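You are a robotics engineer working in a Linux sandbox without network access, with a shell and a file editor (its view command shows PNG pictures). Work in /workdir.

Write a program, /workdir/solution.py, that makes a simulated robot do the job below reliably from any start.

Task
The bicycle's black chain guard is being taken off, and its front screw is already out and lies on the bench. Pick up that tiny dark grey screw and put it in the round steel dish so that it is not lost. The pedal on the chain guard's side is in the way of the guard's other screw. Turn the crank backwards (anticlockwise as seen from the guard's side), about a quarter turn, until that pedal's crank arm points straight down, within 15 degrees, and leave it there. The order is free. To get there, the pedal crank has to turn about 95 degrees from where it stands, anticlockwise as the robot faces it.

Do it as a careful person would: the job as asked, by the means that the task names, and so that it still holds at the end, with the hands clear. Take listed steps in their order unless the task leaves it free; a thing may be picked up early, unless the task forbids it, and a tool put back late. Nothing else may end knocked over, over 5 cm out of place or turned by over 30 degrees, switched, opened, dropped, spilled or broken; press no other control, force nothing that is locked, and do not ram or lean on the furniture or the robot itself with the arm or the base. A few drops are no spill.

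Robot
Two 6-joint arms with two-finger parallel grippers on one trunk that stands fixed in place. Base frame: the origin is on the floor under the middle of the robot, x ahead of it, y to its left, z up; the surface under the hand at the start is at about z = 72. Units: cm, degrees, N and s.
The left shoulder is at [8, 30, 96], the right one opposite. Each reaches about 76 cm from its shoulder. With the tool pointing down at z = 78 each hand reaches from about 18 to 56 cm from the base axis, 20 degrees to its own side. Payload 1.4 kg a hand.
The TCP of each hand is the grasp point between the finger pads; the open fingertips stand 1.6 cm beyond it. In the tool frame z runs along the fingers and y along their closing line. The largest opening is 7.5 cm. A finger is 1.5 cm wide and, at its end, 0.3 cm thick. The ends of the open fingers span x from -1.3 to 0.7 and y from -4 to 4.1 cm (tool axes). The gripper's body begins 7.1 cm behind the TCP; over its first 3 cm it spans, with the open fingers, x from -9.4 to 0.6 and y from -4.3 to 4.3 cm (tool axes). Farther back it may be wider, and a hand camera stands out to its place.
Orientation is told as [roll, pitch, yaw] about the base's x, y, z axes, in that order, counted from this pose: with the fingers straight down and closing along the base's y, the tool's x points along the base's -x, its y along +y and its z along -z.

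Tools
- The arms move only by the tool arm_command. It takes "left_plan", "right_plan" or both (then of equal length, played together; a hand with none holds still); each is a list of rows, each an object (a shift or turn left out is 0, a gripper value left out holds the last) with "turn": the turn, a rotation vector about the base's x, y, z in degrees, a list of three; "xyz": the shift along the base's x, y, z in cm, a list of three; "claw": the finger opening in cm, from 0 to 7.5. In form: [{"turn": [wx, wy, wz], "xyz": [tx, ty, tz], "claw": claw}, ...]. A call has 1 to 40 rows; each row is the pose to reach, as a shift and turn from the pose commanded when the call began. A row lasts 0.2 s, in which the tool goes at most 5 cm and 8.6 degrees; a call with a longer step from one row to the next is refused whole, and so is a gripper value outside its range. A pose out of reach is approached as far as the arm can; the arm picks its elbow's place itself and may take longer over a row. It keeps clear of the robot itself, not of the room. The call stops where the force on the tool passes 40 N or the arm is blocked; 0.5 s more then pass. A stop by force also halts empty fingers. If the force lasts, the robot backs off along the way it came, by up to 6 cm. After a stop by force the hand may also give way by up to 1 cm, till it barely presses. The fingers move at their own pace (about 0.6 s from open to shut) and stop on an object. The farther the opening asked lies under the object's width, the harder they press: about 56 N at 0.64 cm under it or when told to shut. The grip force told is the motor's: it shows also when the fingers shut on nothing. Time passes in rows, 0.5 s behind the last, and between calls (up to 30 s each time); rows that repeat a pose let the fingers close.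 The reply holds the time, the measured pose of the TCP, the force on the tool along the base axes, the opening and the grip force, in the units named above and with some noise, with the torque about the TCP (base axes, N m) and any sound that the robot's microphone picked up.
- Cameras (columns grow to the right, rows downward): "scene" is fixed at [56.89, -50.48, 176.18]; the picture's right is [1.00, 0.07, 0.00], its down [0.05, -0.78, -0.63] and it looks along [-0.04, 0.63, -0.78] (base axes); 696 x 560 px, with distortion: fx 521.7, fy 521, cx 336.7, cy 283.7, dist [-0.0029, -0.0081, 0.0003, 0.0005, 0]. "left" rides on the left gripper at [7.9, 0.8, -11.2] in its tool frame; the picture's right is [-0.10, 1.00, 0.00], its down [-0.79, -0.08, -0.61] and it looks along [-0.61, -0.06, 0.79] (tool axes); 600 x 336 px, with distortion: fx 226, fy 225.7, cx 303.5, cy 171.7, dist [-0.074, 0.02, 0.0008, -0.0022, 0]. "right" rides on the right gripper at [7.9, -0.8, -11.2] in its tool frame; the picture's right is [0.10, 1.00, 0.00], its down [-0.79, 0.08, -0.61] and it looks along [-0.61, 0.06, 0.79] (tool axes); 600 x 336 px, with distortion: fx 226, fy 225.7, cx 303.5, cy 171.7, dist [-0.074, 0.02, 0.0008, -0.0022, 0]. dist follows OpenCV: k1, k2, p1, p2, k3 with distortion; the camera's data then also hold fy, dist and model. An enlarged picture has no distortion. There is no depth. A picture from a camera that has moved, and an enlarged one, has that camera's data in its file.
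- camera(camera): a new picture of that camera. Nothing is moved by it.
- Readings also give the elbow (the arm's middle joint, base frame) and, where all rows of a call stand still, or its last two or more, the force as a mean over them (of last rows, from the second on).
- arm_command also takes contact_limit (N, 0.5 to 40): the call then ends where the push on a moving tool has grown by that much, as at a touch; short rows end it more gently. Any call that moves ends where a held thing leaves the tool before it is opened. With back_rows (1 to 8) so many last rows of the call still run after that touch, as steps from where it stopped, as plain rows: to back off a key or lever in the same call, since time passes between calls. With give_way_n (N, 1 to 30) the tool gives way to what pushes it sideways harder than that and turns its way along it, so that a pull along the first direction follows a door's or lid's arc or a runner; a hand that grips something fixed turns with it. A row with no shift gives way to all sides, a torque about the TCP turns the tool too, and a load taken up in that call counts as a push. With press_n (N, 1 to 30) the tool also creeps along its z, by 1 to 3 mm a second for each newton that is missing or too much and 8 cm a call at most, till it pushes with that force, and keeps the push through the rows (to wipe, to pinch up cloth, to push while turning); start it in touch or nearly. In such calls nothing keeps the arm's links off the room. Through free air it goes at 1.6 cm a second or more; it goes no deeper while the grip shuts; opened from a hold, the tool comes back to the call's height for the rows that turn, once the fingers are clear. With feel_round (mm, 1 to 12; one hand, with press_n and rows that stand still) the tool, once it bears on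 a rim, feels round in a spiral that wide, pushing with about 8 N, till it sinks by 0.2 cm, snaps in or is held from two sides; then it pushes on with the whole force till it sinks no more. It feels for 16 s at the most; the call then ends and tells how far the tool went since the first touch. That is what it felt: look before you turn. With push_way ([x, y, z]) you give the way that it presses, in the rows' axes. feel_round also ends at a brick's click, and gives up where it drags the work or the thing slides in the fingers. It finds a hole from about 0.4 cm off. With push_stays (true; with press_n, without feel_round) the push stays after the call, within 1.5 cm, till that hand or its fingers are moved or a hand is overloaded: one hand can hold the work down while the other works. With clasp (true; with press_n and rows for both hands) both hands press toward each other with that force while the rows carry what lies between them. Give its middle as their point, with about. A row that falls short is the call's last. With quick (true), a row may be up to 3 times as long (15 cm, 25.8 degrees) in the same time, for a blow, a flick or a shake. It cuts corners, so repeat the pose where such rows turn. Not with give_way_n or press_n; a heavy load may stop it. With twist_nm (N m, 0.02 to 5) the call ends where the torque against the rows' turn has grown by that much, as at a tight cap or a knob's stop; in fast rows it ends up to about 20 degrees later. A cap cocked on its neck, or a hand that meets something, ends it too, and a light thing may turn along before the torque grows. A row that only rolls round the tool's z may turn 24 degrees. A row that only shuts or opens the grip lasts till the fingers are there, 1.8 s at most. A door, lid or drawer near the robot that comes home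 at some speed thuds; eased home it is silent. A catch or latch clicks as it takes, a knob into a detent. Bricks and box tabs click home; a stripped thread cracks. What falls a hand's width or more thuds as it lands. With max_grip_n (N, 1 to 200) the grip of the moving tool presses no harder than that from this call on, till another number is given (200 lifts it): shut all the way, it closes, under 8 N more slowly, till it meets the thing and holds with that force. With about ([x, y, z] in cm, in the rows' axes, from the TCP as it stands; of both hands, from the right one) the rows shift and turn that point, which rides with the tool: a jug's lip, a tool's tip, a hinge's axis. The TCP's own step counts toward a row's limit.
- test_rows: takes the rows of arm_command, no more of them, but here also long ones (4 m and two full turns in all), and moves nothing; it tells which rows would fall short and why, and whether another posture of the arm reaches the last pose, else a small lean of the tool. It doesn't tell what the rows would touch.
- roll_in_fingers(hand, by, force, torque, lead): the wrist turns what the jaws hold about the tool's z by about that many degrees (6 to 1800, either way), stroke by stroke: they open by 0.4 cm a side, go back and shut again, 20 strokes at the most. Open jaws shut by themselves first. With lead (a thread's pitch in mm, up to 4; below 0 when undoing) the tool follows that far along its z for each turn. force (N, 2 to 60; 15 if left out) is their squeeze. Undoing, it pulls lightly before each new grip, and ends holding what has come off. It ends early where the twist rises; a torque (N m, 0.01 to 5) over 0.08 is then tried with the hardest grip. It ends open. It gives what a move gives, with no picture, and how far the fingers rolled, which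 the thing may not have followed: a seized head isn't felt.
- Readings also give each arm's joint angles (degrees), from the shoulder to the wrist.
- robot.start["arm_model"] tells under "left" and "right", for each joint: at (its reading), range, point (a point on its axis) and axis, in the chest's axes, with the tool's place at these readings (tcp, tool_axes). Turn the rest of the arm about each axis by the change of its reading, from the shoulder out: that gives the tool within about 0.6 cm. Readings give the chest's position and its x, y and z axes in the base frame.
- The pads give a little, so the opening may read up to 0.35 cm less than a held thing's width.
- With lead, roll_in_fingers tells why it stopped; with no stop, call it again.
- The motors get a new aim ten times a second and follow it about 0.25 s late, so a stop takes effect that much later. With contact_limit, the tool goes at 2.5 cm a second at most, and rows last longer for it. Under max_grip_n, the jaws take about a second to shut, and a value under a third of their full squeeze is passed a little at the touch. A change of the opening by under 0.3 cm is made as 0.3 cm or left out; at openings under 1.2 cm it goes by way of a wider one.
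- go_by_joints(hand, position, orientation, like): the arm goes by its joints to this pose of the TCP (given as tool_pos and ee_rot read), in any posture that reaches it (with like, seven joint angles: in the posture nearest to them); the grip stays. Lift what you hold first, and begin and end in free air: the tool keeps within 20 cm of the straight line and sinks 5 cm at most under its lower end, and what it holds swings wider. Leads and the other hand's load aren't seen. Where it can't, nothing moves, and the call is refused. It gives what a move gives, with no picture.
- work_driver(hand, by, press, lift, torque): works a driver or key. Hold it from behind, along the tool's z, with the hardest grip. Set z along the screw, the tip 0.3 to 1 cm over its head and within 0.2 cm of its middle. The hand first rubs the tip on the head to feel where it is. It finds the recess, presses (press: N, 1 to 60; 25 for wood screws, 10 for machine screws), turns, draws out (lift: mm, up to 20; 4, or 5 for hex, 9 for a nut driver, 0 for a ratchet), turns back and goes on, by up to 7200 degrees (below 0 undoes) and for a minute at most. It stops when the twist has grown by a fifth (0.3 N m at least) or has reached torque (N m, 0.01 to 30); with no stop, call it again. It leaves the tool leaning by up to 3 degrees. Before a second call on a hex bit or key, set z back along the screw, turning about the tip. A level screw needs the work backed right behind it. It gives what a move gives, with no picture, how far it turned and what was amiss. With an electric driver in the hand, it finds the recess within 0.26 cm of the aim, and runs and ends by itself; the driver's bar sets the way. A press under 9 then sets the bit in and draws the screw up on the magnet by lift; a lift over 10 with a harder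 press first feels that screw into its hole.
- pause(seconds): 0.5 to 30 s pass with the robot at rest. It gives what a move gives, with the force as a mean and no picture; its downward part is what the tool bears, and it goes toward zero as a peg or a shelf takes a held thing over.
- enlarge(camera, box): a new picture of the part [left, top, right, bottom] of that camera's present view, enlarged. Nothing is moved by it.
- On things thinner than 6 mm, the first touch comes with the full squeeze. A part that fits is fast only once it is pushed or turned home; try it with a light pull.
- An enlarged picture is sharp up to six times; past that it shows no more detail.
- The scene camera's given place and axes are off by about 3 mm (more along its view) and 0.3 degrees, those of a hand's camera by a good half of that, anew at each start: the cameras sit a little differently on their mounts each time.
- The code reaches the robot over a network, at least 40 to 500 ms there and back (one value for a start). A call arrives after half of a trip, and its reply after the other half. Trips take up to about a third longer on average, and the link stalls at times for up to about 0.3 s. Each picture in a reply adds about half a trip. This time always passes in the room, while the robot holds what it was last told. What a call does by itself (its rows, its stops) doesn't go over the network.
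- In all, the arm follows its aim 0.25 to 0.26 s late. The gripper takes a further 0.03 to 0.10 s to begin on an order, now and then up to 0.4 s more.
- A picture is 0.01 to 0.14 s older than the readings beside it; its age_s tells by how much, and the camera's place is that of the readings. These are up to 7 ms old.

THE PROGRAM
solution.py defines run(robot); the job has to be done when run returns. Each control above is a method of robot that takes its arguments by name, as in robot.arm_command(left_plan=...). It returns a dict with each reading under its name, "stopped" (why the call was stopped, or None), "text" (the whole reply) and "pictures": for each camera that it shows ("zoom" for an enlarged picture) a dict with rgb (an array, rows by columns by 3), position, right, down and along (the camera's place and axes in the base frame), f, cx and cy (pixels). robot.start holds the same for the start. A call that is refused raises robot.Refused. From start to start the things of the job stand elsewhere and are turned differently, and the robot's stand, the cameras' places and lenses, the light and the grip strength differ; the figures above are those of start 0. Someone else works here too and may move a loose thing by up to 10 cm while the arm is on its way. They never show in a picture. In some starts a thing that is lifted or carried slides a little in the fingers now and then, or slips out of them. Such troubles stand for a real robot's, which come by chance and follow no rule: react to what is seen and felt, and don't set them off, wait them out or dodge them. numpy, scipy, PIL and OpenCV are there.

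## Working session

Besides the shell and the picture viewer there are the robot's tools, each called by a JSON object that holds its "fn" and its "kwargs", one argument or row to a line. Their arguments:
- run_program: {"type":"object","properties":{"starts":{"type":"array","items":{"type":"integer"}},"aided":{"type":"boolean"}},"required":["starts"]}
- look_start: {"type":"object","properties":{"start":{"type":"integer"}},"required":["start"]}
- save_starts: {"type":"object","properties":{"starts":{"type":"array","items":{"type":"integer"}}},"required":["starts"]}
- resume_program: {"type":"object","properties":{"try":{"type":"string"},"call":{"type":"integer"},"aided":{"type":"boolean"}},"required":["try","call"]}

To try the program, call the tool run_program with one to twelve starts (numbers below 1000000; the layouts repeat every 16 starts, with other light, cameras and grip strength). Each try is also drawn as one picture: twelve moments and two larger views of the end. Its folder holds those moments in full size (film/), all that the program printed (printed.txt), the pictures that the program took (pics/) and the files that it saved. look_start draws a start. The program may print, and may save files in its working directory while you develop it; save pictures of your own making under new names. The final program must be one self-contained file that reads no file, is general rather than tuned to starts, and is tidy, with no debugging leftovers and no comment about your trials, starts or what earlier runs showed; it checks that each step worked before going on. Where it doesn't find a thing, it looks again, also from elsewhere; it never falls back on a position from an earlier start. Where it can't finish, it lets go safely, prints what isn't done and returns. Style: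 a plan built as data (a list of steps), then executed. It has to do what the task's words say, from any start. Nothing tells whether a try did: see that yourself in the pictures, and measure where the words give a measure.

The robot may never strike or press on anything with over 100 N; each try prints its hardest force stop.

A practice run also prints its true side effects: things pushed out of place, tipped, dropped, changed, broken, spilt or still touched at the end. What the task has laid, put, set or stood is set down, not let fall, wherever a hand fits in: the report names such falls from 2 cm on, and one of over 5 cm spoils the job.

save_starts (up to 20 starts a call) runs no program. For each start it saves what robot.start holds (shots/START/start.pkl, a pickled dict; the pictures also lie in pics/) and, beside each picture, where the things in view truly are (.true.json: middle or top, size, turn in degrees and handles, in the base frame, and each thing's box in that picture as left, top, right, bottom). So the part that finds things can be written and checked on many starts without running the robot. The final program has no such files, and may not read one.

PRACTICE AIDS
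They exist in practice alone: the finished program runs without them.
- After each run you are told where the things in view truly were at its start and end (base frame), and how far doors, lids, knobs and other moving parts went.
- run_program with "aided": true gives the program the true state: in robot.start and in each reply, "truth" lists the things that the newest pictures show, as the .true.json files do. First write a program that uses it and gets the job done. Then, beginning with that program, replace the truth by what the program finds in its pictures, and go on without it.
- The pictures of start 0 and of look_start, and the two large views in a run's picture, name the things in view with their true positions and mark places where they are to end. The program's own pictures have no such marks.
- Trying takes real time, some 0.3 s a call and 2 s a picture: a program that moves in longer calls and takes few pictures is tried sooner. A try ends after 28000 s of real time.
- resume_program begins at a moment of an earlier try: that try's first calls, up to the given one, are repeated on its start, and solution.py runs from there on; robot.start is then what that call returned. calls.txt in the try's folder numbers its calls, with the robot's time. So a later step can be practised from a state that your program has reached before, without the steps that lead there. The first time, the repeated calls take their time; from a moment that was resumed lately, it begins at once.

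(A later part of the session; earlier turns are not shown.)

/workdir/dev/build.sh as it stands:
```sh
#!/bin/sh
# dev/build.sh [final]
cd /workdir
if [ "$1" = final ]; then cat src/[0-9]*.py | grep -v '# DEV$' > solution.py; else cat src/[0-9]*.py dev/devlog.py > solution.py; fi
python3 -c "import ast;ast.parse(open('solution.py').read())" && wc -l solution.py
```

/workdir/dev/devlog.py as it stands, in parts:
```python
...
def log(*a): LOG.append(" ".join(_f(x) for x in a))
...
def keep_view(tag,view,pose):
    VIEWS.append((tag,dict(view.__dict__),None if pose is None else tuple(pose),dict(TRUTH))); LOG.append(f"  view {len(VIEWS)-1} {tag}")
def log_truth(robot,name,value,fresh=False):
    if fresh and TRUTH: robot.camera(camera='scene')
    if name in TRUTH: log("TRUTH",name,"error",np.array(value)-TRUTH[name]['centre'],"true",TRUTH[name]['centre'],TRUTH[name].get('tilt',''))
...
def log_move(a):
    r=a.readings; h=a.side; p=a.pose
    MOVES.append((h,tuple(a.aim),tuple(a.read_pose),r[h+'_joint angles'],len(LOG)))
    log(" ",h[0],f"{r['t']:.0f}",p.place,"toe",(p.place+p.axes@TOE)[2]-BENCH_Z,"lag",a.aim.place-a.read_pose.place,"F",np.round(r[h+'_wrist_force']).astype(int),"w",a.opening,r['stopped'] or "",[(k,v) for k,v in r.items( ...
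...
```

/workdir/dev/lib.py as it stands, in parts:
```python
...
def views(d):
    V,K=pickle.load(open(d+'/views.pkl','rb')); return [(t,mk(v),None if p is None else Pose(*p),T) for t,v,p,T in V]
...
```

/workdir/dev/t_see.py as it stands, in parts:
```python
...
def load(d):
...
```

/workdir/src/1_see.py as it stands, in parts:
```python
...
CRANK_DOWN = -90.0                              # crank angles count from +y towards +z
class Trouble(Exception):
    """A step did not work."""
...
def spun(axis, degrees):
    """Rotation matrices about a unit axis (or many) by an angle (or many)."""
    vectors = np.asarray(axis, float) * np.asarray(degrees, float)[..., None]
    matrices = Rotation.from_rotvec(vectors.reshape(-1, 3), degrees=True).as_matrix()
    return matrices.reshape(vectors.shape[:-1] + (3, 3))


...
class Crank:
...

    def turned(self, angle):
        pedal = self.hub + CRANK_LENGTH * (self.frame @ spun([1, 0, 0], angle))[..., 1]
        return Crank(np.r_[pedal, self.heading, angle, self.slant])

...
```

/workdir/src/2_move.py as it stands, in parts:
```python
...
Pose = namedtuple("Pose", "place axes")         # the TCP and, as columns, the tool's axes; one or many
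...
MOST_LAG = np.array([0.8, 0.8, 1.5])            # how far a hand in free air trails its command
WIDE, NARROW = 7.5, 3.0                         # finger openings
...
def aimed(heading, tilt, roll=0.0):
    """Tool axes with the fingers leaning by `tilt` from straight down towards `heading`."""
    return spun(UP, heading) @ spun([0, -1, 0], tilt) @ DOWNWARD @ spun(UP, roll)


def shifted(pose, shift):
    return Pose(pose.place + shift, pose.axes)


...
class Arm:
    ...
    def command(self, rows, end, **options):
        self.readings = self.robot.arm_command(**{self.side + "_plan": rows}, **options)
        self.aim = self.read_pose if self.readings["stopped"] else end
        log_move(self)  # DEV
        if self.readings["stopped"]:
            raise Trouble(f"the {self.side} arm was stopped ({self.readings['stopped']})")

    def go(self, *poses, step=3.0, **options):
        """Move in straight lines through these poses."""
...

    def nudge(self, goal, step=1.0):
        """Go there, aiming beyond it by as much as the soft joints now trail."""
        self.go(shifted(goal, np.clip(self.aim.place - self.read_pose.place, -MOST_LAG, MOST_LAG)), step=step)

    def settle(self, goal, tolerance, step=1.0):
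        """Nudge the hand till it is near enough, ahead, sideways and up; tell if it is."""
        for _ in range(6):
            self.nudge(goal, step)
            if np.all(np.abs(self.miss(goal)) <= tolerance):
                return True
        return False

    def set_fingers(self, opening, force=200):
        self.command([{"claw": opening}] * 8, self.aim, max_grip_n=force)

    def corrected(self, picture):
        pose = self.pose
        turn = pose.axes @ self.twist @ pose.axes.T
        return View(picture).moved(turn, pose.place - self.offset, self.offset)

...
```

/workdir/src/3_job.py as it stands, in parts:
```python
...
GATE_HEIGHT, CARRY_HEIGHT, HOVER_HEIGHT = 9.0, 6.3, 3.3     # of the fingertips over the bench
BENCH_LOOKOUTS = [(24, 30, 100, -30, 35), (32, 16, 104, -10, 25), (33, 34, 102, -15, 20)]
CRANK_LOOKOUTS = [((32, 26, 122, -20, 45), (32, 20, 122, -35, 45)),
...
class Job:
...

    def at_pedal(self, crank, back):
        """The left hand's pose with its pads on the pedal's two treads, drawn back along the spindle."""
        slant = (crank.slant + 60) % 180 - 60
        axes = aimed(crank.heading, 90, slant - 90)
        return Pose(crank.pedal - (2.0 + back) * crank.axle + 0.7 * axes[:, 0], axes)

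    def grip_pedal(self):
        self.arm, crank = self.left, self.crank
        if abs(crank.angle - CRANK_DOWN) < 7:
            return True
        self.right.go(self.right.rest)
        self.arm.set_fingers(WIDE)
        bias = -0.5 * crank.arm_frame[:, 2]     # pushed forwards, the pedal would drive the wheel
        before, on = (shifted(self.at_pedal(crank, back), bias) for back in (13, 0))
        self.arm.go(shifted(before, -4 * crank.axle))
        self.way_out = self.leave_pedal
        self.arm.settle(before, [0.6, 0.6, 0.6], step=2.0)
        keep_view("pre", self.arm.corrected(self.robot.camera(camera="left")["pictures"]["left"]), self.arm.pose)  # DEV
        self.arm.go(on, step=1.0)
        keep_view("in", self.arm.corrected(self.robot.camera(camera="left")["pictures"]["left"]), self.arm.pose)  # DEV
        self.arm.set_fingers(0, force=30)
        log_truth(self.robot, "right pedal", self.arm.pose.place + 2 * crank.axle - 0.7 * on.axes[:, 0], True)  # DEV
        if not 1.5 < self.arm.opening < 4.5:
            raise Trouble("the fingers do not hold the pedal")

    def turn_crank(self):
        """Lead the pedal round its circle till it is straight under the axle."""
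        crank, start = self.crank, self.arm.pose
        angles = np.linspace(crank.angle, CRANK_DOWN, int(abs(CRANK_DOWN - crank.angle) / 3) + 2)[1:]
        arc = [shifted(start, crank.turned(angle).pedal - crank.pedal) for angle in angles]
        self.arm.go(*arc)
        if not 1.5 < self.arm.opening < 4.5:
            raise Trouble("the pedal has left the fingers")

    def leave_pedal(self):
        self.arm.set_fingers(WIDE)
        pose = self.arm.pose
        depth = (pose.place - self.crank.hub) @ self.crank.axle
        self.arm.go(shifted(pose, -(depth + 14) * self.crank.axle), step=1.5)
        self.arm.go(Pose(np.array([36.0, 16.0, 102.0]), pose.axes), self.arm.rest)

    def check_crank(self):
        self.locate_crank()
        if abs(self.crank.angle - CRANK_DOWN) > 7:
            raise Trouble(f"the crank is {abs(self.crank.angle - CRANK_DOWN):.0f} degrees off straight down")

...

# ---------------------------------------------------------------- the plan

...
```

```bash
cd /workdir && python3 - <<'EOF'
p='/workdir/src/2_move.py'; s=open(p).read()
s=s.replace('''        self.aim = self.read_pose if self.readings["stopped"] else end
        log_move(self)  # DEV
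        if self.readings["stopped"]:
            raise Trouble(f"the {self.side} arm was stopped ({self.readings['stopped']})")
''','''        stopped, short = self.readings["stopped"], "out of reach" in self.readings["text"]
        self.aim = self.read_pose if stopped or short else end
        log_move(self); short and log("SHORT", [l for l in self.readings["text"].split("\\n") if "out of reach" in l])  # DEV
        if stopped:
            raise Trouble(f"the {self.side} arm was {stopped}")
        if short and np.linalg.norm(end.place - self.aim.place) > 2:
            raise Trouble(f"the {self.side} arm fell short")
''')
open(p,'w').write(s)
p='/workdir/src/3_job.py'; s=open(p).read()
a=s.index('    def at_pedal'); b=s.index('    def check_crank')
s=s[:a]+'''    def grip_pedal(self):
        self.arm, crank = self.left, self.crank
        if abs(crank.angle - CRANK_DOWN) < CRANK_TOLERANCE:
            return True
        self.right.go(self.right.rest)
        self.arm.set_fingers(WIDE)
        on = shifted(at_pedal(crank), -0.4 * crank.arm_frame[:, 2])     # a forward push would drive the wheel
        self.arm.go(drawn_back(on, 15))
        self.way_out = self.leave_pedal
        self.arm.go(drawn_back(on, 9), step=1.5)
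        self.arm.settle(drawn_back(on, 8), [0.6, 0.6, 0.6])
        keep_view("pre", self.arm.corrected(self.robot.camera(camera="left")["pictures"]["left"]), self.arm.pose)  # DEV
        self.arm.nudge(on, step=0.5, contact_limit=20)
        keep_view("in", self.arm.corrected(self.robot.camera(camera="left")["pictures"]["left"]), self.arm.pose)  # DEV
        self.arm.set_fingers(0, force=30)
        log_truth(self.robot, "right pedal", self.arm.pose.place + crank.pedal - at_pedal(crank).place, True)  # DEV
        self.check_pedal_hold()

    def check_pedal_hold(self):
        if not 1.5 < self.arm.opening < 4.5:
            raise Trouble("the fingers do not hold the pedal")

    def turn_crank(self):
        """Lead the pedal round its circle till it is straight under the axle."""
        count = int(abs(CRANK_DOWN - self.crank.angle) / 3) + 2
        arc = [at_pedal(self.crank.turned(angle, slant)) for angle, slant in
               np.linspace((self.crank.angle, grip_slant(self.crank)), (CRANK_DOWN, 40), count)[1:]]
        self.arm.go(*arc)
        self.arm.nudge(arc[-1])
        self.check_pedal_hold()

    def leave_pedal(self):
        self.arm.set_fingers(WIDE)
        pose = self.arm.pose
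        self.arm.go(drawn_back(pose, 14 + (pose.place - self.crank.hub) @ self.crank.axle), step=1.5)
        self.arm.go(self.arm.rest)

'''+s[b:]
s=s.replace("if abs(self.crank.angle - CRANK_DOWN) > 7:","if abs(self.crank.angle - CRANK_DOWN) > CRANK_TOLERANCE:")
s=s.replace("BENCH_LOOKOUTS =","CRANK_TOLERANCE = 7.0\nBENCH_LOOKOUTS =")
s=s.replace('''# ---------------------------------------------------------------- the plan''','''def drawn_back(pose, distance):
    return shifted(pose, -distance * pose.axes[:, 2])


def grip_slant(crank):
    """The tread's slant, or the nearest one that the wrist can take."""
    return np.clip((crank.slant + 20) % 180 - 20, 15, 130)


def at_pedal(crank):
    """The left hand's pose with its pads on the pedal's two treads; it leans, to spare the wrist."""
    axes = aimed(crank.heading, 90, grip_slant(crank) - 90) @ spun([0, 1, 0], 25)
    return Pose(crank.pedal - 2.0 * crank.axle + 0.5 * axes[:, 0], axes)


# ---------------------------------------------------------------- the plan''')
open(p,'w').write(s)
p='/workdir/src/2_move.py'; s=open(p).read()
s=s.replace("def nudge(self, goal, step=1.0):","def nudge(self, goal, step=1.0, **options):").replace("-MOST_LAG, MOST_LAG)), step=step)","-MOST_LAG, MOST_LAG)), step=step, **options)")
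open(p,'w').write(s)
p='/workdir/src/1_see.py'; s=open(p).read()
s=s.replace("def turned(self, angle):","def turned(self, angle, slant):").replace("self.heading, angle, self.slant])","self.heading, angle, slant])")
open(p,'w').write(s)
EOF
dev/build.sh
cat > dev/sum.py <<'EOF'
import sys,re
for d in sys.argv[1:]:
    L=[' '.join(l.split()) for l in open(d+'/log.txt')]; step=''; out=[]; nm=0
    for i,l in enumerate(L):
        nxt=L[i+1] if i+1<len(L) else ''
        if l.startswith('STEP'):
            if step=='straddle_screw': out.append(f'n{nm} '+lastmiss+' toe '+lastmove.split('toe ')[1][:5])
            if step=='lift_screw': out.append('w '+lastmove.split(' w ')[1][:4])
            if step=='set_screw_down': out.append(f'down n{nm} toe {low}')
            step=l[5:]; nm=0; low=99
        elif l[:2] in('l ','r '): nm+=1; lastmove=l; low=min(low,float(l.split('toe ')[1].split()[0]))
        elif l.startswith('miss'): lastmiss=l
        elif l.startswith('look') and 'None' in l: out.append(f'!{step}:{l}')
        elif l.startswith(('TROUBLE','SHORT','Traceback')): out.append('!!'+l[:110]+'\n    ')
        elif l.startswith('specks'): out.append('sure '+l[l.rindex('['):])
        elif l.startswith('agreed') and step=='straddle_screw': out.append(re.sub(r' spread.*','',l))
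        elif l.startswith('crank '): v=re.findall(r'-?[\d.]+',l); out.append('crank '+','.join(f'{float(x):.0f}' for x in v[4:]))
        elif l.startswith('pinch') and step=='carry_screw': out.append(re.sub(r'\[.*\] ','',l)[6:])
        elif l.startswith('fit') and step=='check_screw': out.append('chk '+l.split('] ')[-1].split()[0])
        elif l.startswith('dish') and step in('carry_screw','approach_screw'): out.append('D'+l[l.index('['):].replace('0.','.'))
    print(d[5:],' | '.join(out))
EOF
python3 dev/sum.py runs/009_start{17,18,20,23,24}
```

```text
1060 solution.py
009_start17 crank 5,37,14,19,19 | sure [0.87 0.19 0.32] | D[.48 .83] [.31 .52] | agreed 5 standing 4.51 lying 3.59 30 | n7 miss [-0.06 -0.04 0.01] toe 0.19  | w 0.90 | right swing -8.00 tilt 40.00 rating 1.86 bend 61.10 room 3.62 | D[.76 .74] [.33 .47] | down n4 toe 2.04 | chk 0.74 | crank 5,36,13,21,20 | crank -87,38,6,34,26
009_start18 crank 4,36,20,19,20 | sure [0.93] | D[.73 .61] [.33 .43] | agreed 5 standing 4.57 lying 3.47 30 | n4 miss [0.07 0. 0.12] toe 0.08  | w 0.89 | right swing 0.00 tilt 47.50 rating 1.74 bend 43.36 room 2.93 | D[.72 .39] [.28 .34] | down n3 toe 1.74 | chk 0.71 | crank 4,36,20,19,20 | crank -87,36,22,34,28
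009_start20 crank 4,39,23,25,19 | sure [0.95 0.06 0.37] | D[.69 .83] [.31 .56] | agreed 5 standing 4.65 lying 3.45 15 | n4 miss [0.14 0.11 0.16] toe 0.05  | w 0.85 | right swing 0.00 tilt 22.50 rating 1.99 bend 61.20 room 4.16 | D[.71 .54] [.35 .45] | down n4 toe 1.69 | chk 0.88 | crank 4,38,23,25,20 | crank -89,40,21,31,34
009_start23 crank 5,36,23,20,21 | sure [0.90 0.26 0.31] | D[.34 .09] [.28 .26] | agreed 5 standing 4.56 lying 3.31 345 | n5 miss [ 0.13 -0.04 0.1 ] toe 0.10  | w 0.90 | left swing 0.00 tilt 45.00 rating 1.82 bend 45.61 room 3.19 | D[.64 .46] [.27 .36] | down n4 toe 1.63 | chk 0.73 | crank 5,36,23,21,21 | crank -89,37,26,34,31
009_start24 crank 4,34,19,16,19 | sure [0.94 0.19 0.18] | D[.82 .41] [.61 .24] | agreed 5 standing 4.61 lying 3.54 45 | n4 miss [ 0.18 -0.02 -0.16] toe 0.36  | w 0.93 | right swing -8.00 tilt 40.00 rating 1.81 bend 66.08 room 3.62 | D[.73 .16] [.25 .29] | down n4 toe 1.97 | chk 0.91 | crank 4,36,21,20,18 | crank -87,37,24,34,26
```

```bash
cd /workdir && cat > dev/rivals.py <<'EOF'
import sys,re,pickle,cv2,numpy as np
rows=[]
for d in sys.argv[2:]:
    L=[' '.join(l.split()) for l in open(d+'/log.txt')]; V,K=pickle.load(open(d+'/views.pkl','rb')); groups=[]; last=''
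    for l in L:
        if l.startswith('view') and l.endswith('zoom') and not last.startswith('view'): groups.append([])
        if l.startswith('view') and l.endswith('survey'): groups=[]; sv=True
        if l.startswith('fit') and groups: groups[-1].append(l)
        if l.startswith('specks'):
            sure=[float(x) for x in l[l.rindex('[')+1:-1].split()]
            for g,s in zip(groups,sure):
                if float(sys.argv[1])<s<0.7:
                    ims=[]
                    for f in g:
                        im=cv2.resize(K[int(f.split('#k')[1])],(240,120)); t=f.split('] ')[-1].split(); cv2.putText(im,f'{t[0]} c{t[4]}',(2,12),0,.4,(255,0,0)); ims.append(im)
                    im=np.hstack(ims+[np.zeros((120,240,3),np.uint8)]*(3-len(ims))); cv2.putText(im,d[-7:]+g[0][5:20]+f' {s}',(2,114),0,.45,(255,255,0)); rows.append(im)
        last=l
print(len(rows)); rows=rows[:12]; rows+=[rows[0]*0]*(len(rows)%2)
cv2.imwrite('pics/a.png',np.hstack([np.vstack(rows[0::2]),np.vstack(rows[1::2])])[...,::-1])
EOF
python3 dev/rivals.py 0.17 runs/009_*
```

```text
8
```

View /workdir/pics/a.png

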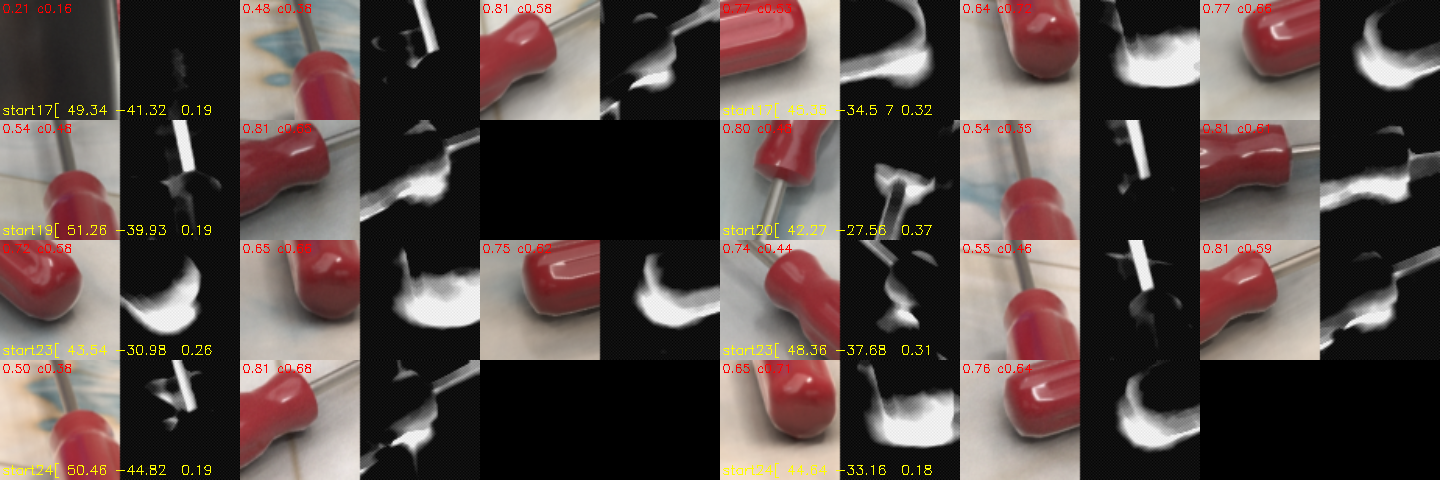

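```bash
cd /workdir; ls; cat dev/build.sh; wc -l src/*.py
```

```text
dev
pics
runs
shots
solution.py
src
start0
#!/bin/sh
# dev/build.sh [final]
cd /workdir
if [ "$1" = final ]; then cat src/[0-9]*.py | grep -v '# DEV$' > solution.py; else cat src/[0-9]*.py dev/devlog.py > solution.py; fi
python3 -c "import ast;ast.parse(open('solution.py').read())" && wc -l solution.py
  447 src/1_see.py
  191 src/2_move.py
  389 src/3_job.py
 1027 total
```

```bash
cd /workdir; cat src/1_see.py
```

```text
"""Put the chain guard's loose screw in the steel dish, then turn the near pedal straight down.

All places are kept in the scene camera's frame.  The hands' readings are some degrees off, so
every hand picture is matched against the scene camera's view of the bench's pattern, which tells
where that hand truly is.  Units: cm and degrees.
"""
from collections import namedtuple
from copy import copy
from itertools import product

import cv2
import numpy as np
from scipy.optimize import least_squares
from scipy.spatial.transform import Rotation

BENCH_Z = 72.0
WORK_X, WORK_Y = (32.0, 88.0), (-56.0, 32.0)    # the part of the bench that is searched
UP = np.array([0.0, 0.0, 1.0])

HEAD_RADIUS, HEAD_HEIGHT = 0.5, 0.4
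SHANK_RADIUS, SHANK_LENGTH = 0.26, 1.1

RIM_RADIUS, FLOOR_RADIUS, FOOT_RADIUS = 7.4, 6.35, 6.0
DISH_HEIGHT, DISH_FLOOR = 4.25, 1.35

CRANK_LENGTH = 17.9
AXLE_HEIGHT = 33.8                              # over the bench
PEDAL_HALF = np.array([4.2, 3.3, 1.15])         # along its spindle, across its tread, thickness
RING_RADIUS = 10.0
ARM_DEPTH, RING_DEPTH, FRAME_DEPTH = 6.4, 10.4, 14.9    # behind the pedal's middle
CRANK_DOWN = -90.0                              # crank angles count from +y towards +z


class Trouble(Exception):
    """A step did not work."""


# ---------------------------------------------------------------- geometry

def spun(axis, degrees):
    """Rotation matrices about a unit axis (or many) by an angle (or many)."""
    vectors = np.asarray(axis, float) * np.asarray(degrees, float)[..., None]
    matrices = Rotation.from_rotvec(vectors.reshape(-1, 3), degrees=True).as_matrix()
    return matrices.reshape(vectors.shape[:-1] + (3, 3))


def turn_matrix(vector):
    return Rotation.from_rotvec(vector, degrees=True).as_matrix()


def turn_vector(matrix):
    return Rotation.from_matrix(matrix).as_rotvec(degrees=True)


def level(heading):
    """The level unit vector with this heading."""
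    angle = np.radians(heading)
    return np.stack([np.cos(angle), np.sin(angle), 0 * angle], -1)


def unit(vector):
    return vector / np.linalg.norm(vector, axis=-1, keepdims=True)


def in_work_area(point):
    return WORK_X[0] < point[0] < WORK_X[1] and WORK_Y[0] < point[1] < WORK_Y[1]


def blur(image, sigma):
    return cv2.GaussianBlur(image, (0, 0), sigma)


class View:
    """A picture and the camera that took it."""

    def __init__(self, picture):
        self.rgb = np.ascontiguousarray(picture["rgb"], np.uint8)
        self.size = np.array(self.rgb.shape[1::-1])
        self.eye = np.array(picture["position"], float)
        self.axes = np.array([picture["right"], picture["down"], picture["along"]], float)
        self.focal = np.array([picture["f"], picture.get("fy", picture["f"])], float)
        self.centre = np.array([picture["cx"], picture["cy"]], float)
        self.dist = picture.get("dist")

    def moved(self, turn, pivot, shift):
        view = copy(self)
        view.eye = pivot + turn @ (self.eye - pivot) + shift
        view.axes = self.axes @ turn.T
        return view

    def distort(self, xy):
        if self.dist is None:
            return xy
        k1, k2, p1, p2, k3 = self.dist
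        x, y = np.moveaxis(np.clip(xy, -3, 3), -1, 0)
        r2 = x * x + y * y
        gain = 1 + r2 * (k1 + r2 * (k2 + r2 * k3))
        bent = np.stack([x * gain + 2 * p1 * x * y + p2 * (r2 + 2 * x * x),
                         y * gain + 2 * p2 * x * y + p1 * (r2 + 2 * y * y)], -1)
        return np.where(r2[..., None] < 4, bent, 10 * xy)

    def project(self, points):
        local = (np.asarray(points, float) - self.eye) @ self.axes.T
        xy = local[..., :2] / np.maximum(local[..., 2:], 1e-2)
        return self.centre + self.focal * self.distort(xy)

    def on_plane(self, pixels, z):
        seen = (np.asarray(pixels, float) - self.centre) / self.focal
        xy = seen
        for _ in range(0 if self.dist is None else 6):
            xy = xy + seen - self.distort(xy)
        rays = xy @ self.axes[:2] + self.axes[2]
        return self.eye + rays * (z - self.eye[2]) / np.minimum(rays[..., 2:], -1e-2)

    def sample(self, image, points):
        """The image's values at a 2-D array of places in the room, and which are in view."""
        pixels = self.project(points)
        inside = np.all((pixels >= 0) & (pixels <= self.size - 1), -1)
        pixels = np.clip(pixels, -1, self.size).astype(np.float32)
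        values = cv2.remap(image, pixels, None, cv2.INTER_LINEAR, borderMode=cv2.BORDER_REPLICATE)
        return values, inside

    def scale_at(self, point):
        """Pixels to the centimetre at that place."""
        return self.focal[0] / max((point - self.eye) @ self.axes[2], 1.0)

    def box_round(self, points):
        """The picture's box that holds these places, or None if they are out of view."""
        pixels = self.project(points)
        low = np.clip(np.floor(pixels.min(0)), 0, self.size)
        high = np.clip(np.ceil(pixels.max(0)), 0, self.size)
        return [int(edge) for edge in (*low, *high)] if np.all(high - low >= 8) else None


# ---------------------------------------------------------------- where a hand camera truly is

def bright_part(rgb):
    grey = blur(rgb.max(-1), 1)
    return cv2.erode((grey > 0.55 * np.percentile(grey, 80)).astype(np.uint8), np.ones((5, 5)))


def pattern(rgb, valid):
    """The bench's veins, freed of shading and colour cast."""
    logs = np.log(rgb.astype(np.float32) + 8)
    weight = valid.astype(np.float32)[..., None]
    layers = np.stack([2 * (logs[..., 0] - logs[..., 2]), logs.mean(-1)], -1) * weight
    fine, coarse = (blur(layers, s) / (blur(weight, s)[..., None] + 1e-4) for s in (1, 6))
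    return np.clip(fine - coarse, -0.15, 0.15) * weight


def peak_offset(before, peak, after):
    return 0.5 * (before - after) / min(before - 2 * peak + after, -1e-9)


def match_bench(view, references, reach, half):
    """Bench points known from the reference views, and the pixels at which `view` shows them."""
    width, height = view.size
    ground = view.on_plane(np.stack(np.meshgrid(np.arange(width), np.arange(height)), -1), BENCH_Z)
    near = np.linalg.norm(ground - view.eye, axis=-1) < min(150, 7 * (view.eye[2] - BENCH_Z))
    expected, known = np.zeros((height, width, 2), np.float32), np.zeros((height, width), bool)
    for reference in references:
        layers, inside = reference.sample(np.dstack([reference.rgb, bright_part(reference.rgb)]), ground)
        valid = inside & near & (layers[..., 3] > 0)
        expected[valid] = pattern(layers[..., :3], valid)[valid]
        known |= valid
    clear = bright_part(view.rgb)
    seen = np.pad(pattern(view.rgb, clear), ((reach, reach), (reach, reach), (0, 0)))
    points, pixels = [], []
    for v, u in product(range(half, height - half, 12), range(half, width - half, 16)):
        patch = np.s_[v - half:v + half + 1, u - half:u + half + 1]
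        if known[patch].mean() < 0.8 or clear[patch].mean() < 0.7:
            continue
        window = seen[v - half:v + half + 1 + 2 * reach, u - half:u + half + 1 + 2 * reach]
        fit = cv2.matchTemplate(window, expected[patch], cv2.TM_CCOEFF_NORMED)
        j, i = np.unravel_index(np.argmax(fit), fit.shape)
        if fit[j, i] > 0.5 and 0 < min(i, j) and max(i, j) < 2 * reach:
            points.append(ground[v, u])
            pixels.append([u + i - reach + peak_offset(*fit[j, i - 1:i + 2]),
                           v + j - reach + peak_offset(*fit[j - 1:j + 2, i])])
    return np.array(points), np.array(pixels)


def register(view, references, pivot, doubt):
    """The turn about `pivot` and the shift that lay `view` onto the bench's pattern, or None.

    `doubt` is how many degrees the view may be off."""
    def misses(change):
        placed = view.moved(turn_matrix(change[:3]), pivot, change[3:])
        return placed.project(points) - pixels

    def residuals(change, softness):
        miss = misses(change)
        length = np.linalg.norm(miss, axis=1, keepdims=True) + 1e-9
        robust = miss / length * np.sqrt(np.log1p((length / softness) ** 2))
        return np.r_[robust.ravel(), change[:3] / doubt, change[3:] / 0.7]

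    change = np.zeros(6)
    for reach, half in ((int(12 + 3 * doubt), 20), (10, 16), (5, 14)):
        placed = view.moved(turn_matrix(change[:3]), pivot, change[3:])
        points, pixels = match_bench(placed, references, reach, half)
        if len(points) < 12:
            return None
        for softness in (reach / 3, max(1.0, reach / 10)):
            change = least_squares(residuals, change, args=(softness,), max_nfev=40).x
    agreeing = np.linalg.norm(misses(change), axis=1) < 1.5
    if agreeing.sum() < 25 or agreeing.mean() < 0.5 or np.linalg.norm(change[3:]) > 4:
        return None
    return turn_matrix(change[:3]), change[3:]


# ---------------------------------------------------------------- the dish

def circle_votes(view, grid, radius):
    """For each middle on a level grid, the share of a circle round it along which the view shows an edge."""
    cell = grid[0, 1, 0] - grid[0, 0, 0]
    span = cell * np.arange(-round(radius / cell) - 3, round(radius / cell) + 4)
    offset = span[None] + 1j * span[:, None]
    ring = np.exp(-0.5 * ((np.abs(offset) - radius) / 0.15) ** 2)
    kernel = ring / ring.sum() * np.exp(2j * np.angle(offset))
    grey, inside = view.sample(np.log(blur(view.rgb.mean(-1, dtype=np.float32), 0.7) + 8), grid)
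    slope = cv2.Scharr(grey, -1, 1, 0) / 32 + 1j * cv2.Scharr(grey, -1, 0, 1) / 32
    edges = inside * np.clip(np.abs(slope) / 0.04, 0, 1) ** 2 * np.exp(2j * np.angle(slope))
    return sum(cv2.filter2D(np.float32(part(edges)), -1, np.float32(part(kernel)), borderType=cv2.BORDER_CONSTANT)
               for part in (np.real, np.imag)).clip(0, 1)


def find_dish(views, last_seen=None):
    """The middle of the dish's foot, from the circles that its rim and its floor make; None if unseen."""
    xs, ys = (np.arange(low - 8, high + 8, 0.2) for low, high in (WORK_X, WORK_Y))
    grid = np.stack(np.broadcast_arrays(xs[None], ys[:, None], BENCH_Z), -1)
    votes = np.array([np.sqrt(circle_votes(view, grid + DISH_HEIGHT * UP, RIM_RADIUS)
                              * (circle_votes(view, grid + DISH_FLOOR * UP, FLOOR_RADIUS) + 0.1)) for view in views])
    bonus = 1 if last_seen is None else 1 + (np.linalg.norm(grid - last_seen, axis=-1) < 1)
    j, i = np.unravel_index(np.argmax(bonus * (votes ** 2).sum(0)), votes.shape[1:])
    log("dish", xs[i], ys[j], votes[:, j, i], [v[np.hypot(xs[None] - xs[i], ys[:, None] - ys[j]) > 2].max() for v in votes])  # DEV
    return grid[j, i] if votes[:, j, i].max() > 0.5 else None


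# ---------------------------------------------------------------- the screw

# foot: the floor under its middle; heading: from its tip to its head, None if it stands upright
Screw = namedtuple("Screw", "foot head heading likeness")


def darkening(rgb, window):
    """How much darker than its surroundings each pixel is in all three colours, from 0 to 1."""
    around = cv2.medianBlur(rgb, int(np.clip(window, 5, 250)) | 1).astype(np.float32)
    return 1 - ((blur(rgb.astype(np.float32), 0.7) + 4) / (around + 4)).max(-1)


def in_dish(place, dish):
    return np.linalg.norm((place - dish)[:2]) < FLOOR_RADIUS


def find_specks(view, dish):
    """Places on the bench or in the dish where the view shows a lone dark spot of about the screw's size."""
    middle = view.on_plane(view.size / 2, BENCH_Z)
    dark = darkening(view.rgb, 5 * max(view.scale_at(middle), view.focal[0] / 200))
    mask = cv2.morphologyEx(np.uint8(dark > 0.3), cv2.MORPH_CLOSE, np.ones((3, 3)))
    count, _, stats, centres = cv2.connectedComponentsWithStats(mask)
    grey = view.rgb.max(-1)
    bench = np.percentile(grey, 80)
    circle = level(np.arange(0, 360, 15))[None] * 1.8
    specks = []
    for (left, top, width, height, area), centre in zip(stats[1:count], centres[1:count]):
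        place = view.on_plane(centre, BENCH_Z + DISH_FLOOR + 0.6) - 0.6 * UP
        if not in_dish(place, dish):
            place = view.on_plane(centre, BENCH_Z + 0.6) - 0.6 * UP
        scale = view.scale_at(place)
        if not (in_work_area(place) and 0.1 < area / scale ** 2 < 2.5 and max(width, height) < 3.4 * scale):
            continue
        surroundings, _ = view.sample(grey, place + 0.6 * UP + circle)
        if np.percentile(surroundings, 35) > 0.5 * bench:
            specks.append((dark[top:top + height, left:left + width].max() * min(area / scale ** 2, 0.6), place))
    return [place for _, place in sorted(specks, key=lambda speck: -speck[0])]


def screw_shape(heading):
    """The head's height, and the edge points of the head and of the shank about the head's middle."""
    if heading is None:
        axis, height = UP, SHANK_LENGTH + HEAD_HEIGHT / 2
    else:
        axis = unit(SHANK_LENGTH * level(heading) + (HEAD_RADIUS - SHANK_RADIUS) * UP)
        height = HEAD_RADIUS * np.hypot(*axis[:2]) + HEAD_HEIGHT / 2 * axis[2]
    spokes = spun(axis, np.arange(0, 360, 20)) @ level((heading or 0) + 90)
    ends = (HEAD_HEIGHT / 2, -HEAD_HEIGHT / 2, -HEAD_HEIGHT / 2 - SHANK_LENGTH)
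    return height, [np.vstack([radius * spokes + end * axis for end in pair])
                    for radius, pair in ((HEAD_RADIUS, ends[:2]), (SHANK_RADIUS, ends[1:]))]


def screw_fits(view, place, reach=1.2):
    """For each way that the screw may stand or lie, its best fit to the dark spot near `place` on the floor."""
    scale, half = 20, 26                        # pixels to the centimetre; half a template's width
    for reach in (reach, 0.6):
        middle = place + 0.7 * UP
        sight = unit(middle - view.eye)
        across = unit(np.cross(sight, UP + 1e-3))
        frame = np.array([across, np.cross(sight, across)])
        radius = half + int(reach * scale)
        steps = np.arange(-radius - 16, radius + 17) / scale
        smooth = blur(view.rgb, max(0.3, 0.4 * view.scale_at(middle) / scale))
        crop, _ = view.sample(smooth, middle + np.stack(np.meshgrid(steps, steps), -1) @ frame)
        contrast = darkening(crop, 3.2 * scale)[16:-16, 16:-16]
        dark = cv2.morphologyEx(np.clip((contrast - 0.12) / 0.22, 0, 1), cv2.MORPH_CLOSE,
                                cv2.getStructuringElement(cv2.MORPH_ELLIPSE, (7, 7)))
        dark += 0.12 * (np.indices(dark.shape).sum(0) % 2)      # a fine chequer, so that faint spots fit badly
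        fits = []
        for heading in [None, *range(0, 360, 15)]:
            height, parts = screw_shape(heading)
            head = height * UP + (0 if heading is None else SHANK_LENGTH / 2 * level(heading))
            template = np.zeros((2 * half + 1,) * 2, np.uint8)
            for part in parts:
                rays = place + head + part - view.eye
                flat = rays * ((middle - view.eye) @ sight / (rays @ sight))[:, None] @ frame.T
                cv2.fillConvexPoly(template, cv2.convexHull(np.int32(np.rint(8 * (flat * scale + half)))), 255, shift=3)
            fit = cv2.matchTemplate(dark, blur(np.float32(template), 1.0), cv2.TM_CCOEFF_NORMED)
            _, likeness, _, corner = cv2.minMaxLoc(fit)
            through = middle + (np.array(corner) + half - radius) / scale @ frame
            foot = view.on_plane(view.project(through), middle[2]) - 0.7 * UP
            fits.append(Screw(foot, foot + head, heading, likeness))
        place = likeliest(fits).foot
    darkest = contrast[radius - 12:radius + 13, radius - 12:radius + 13].max()
    log("fit", likeliest(fits)[::2], likeliest(fits).likeness, "standing", fits[0].likeness, "contrast", darkest)  # DEV
    keep_picture(np.hstack([crop[16:-16, 16:-16], np.uint8(np.dstack([dark * 225] * 3))]))  # DEV
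    return fits if darkest > 0.42 else [fit._replace(likeness=0.0) for fit in fits]


def likeliest(screws):
    return max(screws, key=lambda screw: screw.likeness)


def agreed_screw(sightings):
    """The last sighting's fit for the way of standing or lying that all sightings agree on best.

    From one side alone, a standing screw looks like one that lies with its head away."""
    likeness = np.array([[fit.likeness for fit in fits] for fits in sightings])
    feet = np.array([[fit.foot for fit in fits] for fits in sightings])
    spread = np.linalg.norm(feet - feet.mean(0), axis=-1)
    agreement = (likeness - 0.1 * spread).sum(0)
    log("agreed", len(sightings), "standing", agreement[0], "lying", agreement[1:].max(), 15 * np.argmax(agreement[1:]), "spread", spread[:, np.argmax(agreement)])  # DEV
    return sightings[-1][np.argmax(agreement)]


# ---------------------------------------------------------------- the crank

class Crank:
    """The near crank; rows of `values` hold the pedal's middle, the axle's heading, the crank's
    angle and the tread's slant."""

    def __init__(self, values):
        self.values = np.asarray(values, float)
        self.pedal = self.values[..., :3]
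        self.heading, self.angle, self.slant = np.moveaxis(self.values[..., 3:], -1, 0)
        self.frame = spun(UP, self.heading)
        self.axle = self.frame[..., 0]
        self.arm_frame = self.frame @ spun([1, 0, 0], self.angle)
        self.pedal_frame = self.frame @ spun([1, 0, 0], self.slant)
        self.hub = self.pedal - CRANK_LENGTH * self.arm_frame[..., 1]    # in the pedal's plane

    def turned(self, angle, slant):
        pedal = self.hub + CRANK_LENGTH * (self.frame @ spun([1, 0, 0], angle))[..., 1]
        return Crank(np.r_[pedal, self.heading, angle, slant])

    def faces(self, place):
        """Whether that place is on this crank's side of the bicycle."""
        return (place - self.hub) @ self.axle < FRAME_DEPTH + 3

    def obstacles(self):
        """Boxes (middle, frame, half size) round the pedal, its arm, the frame and the two wheels."""
        return [(self.pedal, self.pedal_frame, PEDAL_HALF + [2.5, 0.5, 0.5]),
                ((self.pedal + self.hub) / 2 + ARM_DEPTH * self.axle, self.arm_frame, np.array([1.5, 11, 2])),
                (self.hub + self.frame @ [FRAME_DEPTH, 0, 20], self.frame, np.array([8, 100, 21 + RING_RADIUS])),
                *((self.hub + self.frame @ [FRAME_DEPTH, y, 0], self.frame, np.array([4, 35, 40])) for y in (-63, 55))]

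    def outline(self, eye, margin, count):
        """Points just inside and just outside the outlines that `eye` sees, and their weights."""
        boxes = [(self.pedal, self.pedal_frame, PEDAL_HALF, 1.0),
                 ((self.pedal + self.hub) / 2 + ARM_DEPTH * self.axle, self.arm_frame, np.array([0.5, 7.5, 0.65]), 0.5)]
        inner, outer, weights = [], [], []
        for middle, frame, half, worth in boxes:
            sight = np.einsum("nij,ni->nj", frame, eye - middle)
            back = frame.transpose(0, 2, 1)
            for along, signs in product(range(3), product((-1, 1), repeat=2)):
                out = np.roll([0, *signs], along)
                edge = np.tile(out * half, (count, 1))
                edge[:, along] = half[along] * ((2 * np.arange(count) + 1) / count - 1)
                inner.append(middle[:, None] + (edge - out * np.minimum(margin, 0.8 * half)) @ back)
                outer.append(middle[:, None] + (edge + out * margin) @ back)
                on_outline = (sight * out > half).sum(1) == 1
                length = 2 * half[along] * np.sqrt(1 - unit(sight)[:, along] ** 2)
                weights.append(np.repeat((worth * on_outline * length / count)[:, None], count, 1))
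        spokes = spun([1, 0, 0], np.linspace(-170, -40, 5 * count))[..., 1] @ self.frame.transpose(0, 2, 1)
        ring = self.hub + RING_DEPTH * self.axle
        inner.append(ring[:, None] + (RING_RADIUS - margin) * spokes)
        outer.append(ring[:, None] + (RING_RADIUS + margin) * spokes)
        facing = np.abs((unit(eye - ring) * self.axle).sum(1))
        weights.append(np.repeat(facing[:, None] * 3.2 / count, 5 * count, 1))
        return [np.concatenate(parts, 1) for parts in (inner, outer, weights)]


def crank_scorer(views, margin, count):
    """A function that tells, for each view, the length of cranks' outlines that is dark on bright."""
    darkness = []
    for view in views:
        grey = view.rgb.mean(-1, dtype=np.float32)
        dark = np.clip((0.55 - grey / np.percentile(grey, 85)) / 0.2, 0, 1).astype(np.float32)
        scale = view.scale_at(np.array([60.0, 10.0, BENCH_Z + AXLE_HEIGHT]))
        darkness.append(blur(dark, np.clip(0.5 * margin * scale, 0.6, 12)))

    def score(values):
        scores = []
        for start in range(0, len(values), 4000):
            cranks, block = Crank(values[start:start + 4000]), []
            for view, dark in zip(views, darkness):
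                inner, outer, weights = cranks.outline(view.eye, margin, count)
                (within, seen), (without, also_seen) = view.sample(dark, inner), view.sample(dark, outer)
                block.append((weights * seen * also_seen * (1.5 * within - without - 0.5)).sum(1))
            scores.append(block)
        return np.hstack(scores)
    return score


def find_crank(views, hubs, angles, heading):
    """The crank that fits the views best, searched about these hubs and angles, or None."""
    seeds = np.array([[*(hub + CRANK_LENGTH * (spun(UP, heading) @ spun([1, 0, 0], angle))[:, 1]), heading, angle, 0]
                      for angle in angles for hub in np.zeros((1, 3))])
    values = (seeds[:, None] + np.pad(hubs, ((0, 0), (0, 3)))).reshape(-1, 6)
    values = np.vstack([values + [0, 0, 0, 0, 0, slant] for slant in (-45, 0, 45, 90)])
    ranked = values[np.argsort(-crank_scorer(views, 1.0, 2)(values).sum(0))]
    rivals = []
    while len(rivals) < 6 and len(ranked):
        rivals.append(ranked[0])
        ranked = ranked[(np.linalg.norm(ranked[:, :3] - ranked[0, :3], axis=1) > 3) | (ranked[:, 5] != ranked[0, 5])]
    random = np.random.default_rng(0)
    for margin, kept in ((0.7, 3), (0.4, 2), (0.2, 1)):
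        score = crank_scorer(views, margin, 5)
        for shrink in (1, 0.8, 0.6, 0.5, 0.4):
            for index, rival in enumerate(rivals):
                tries = rival + random.normal(size=(250, 6)) * [1, 1, 1, 4, 5, 18] * margin * shrink
                rivals[index] = tries[np.argsort(-score(tries).sum(0))[:10]].mean(0)
        scores = score(np.array(rivals))
        order = np.argsort(-scores.sum(0))[:kept]
        log("cranks", np.array(rivals)[order], scores.sum(0))  # DEV
        rivals, support = [rivals[index] for index in order], scores[:, order[0]]
    log("crank", rivals[0], support)  # DEV
    return Crank(rivals[0]) if np.sort(support)[-2:].min() > 6 and support.sum() > 22 else None
```

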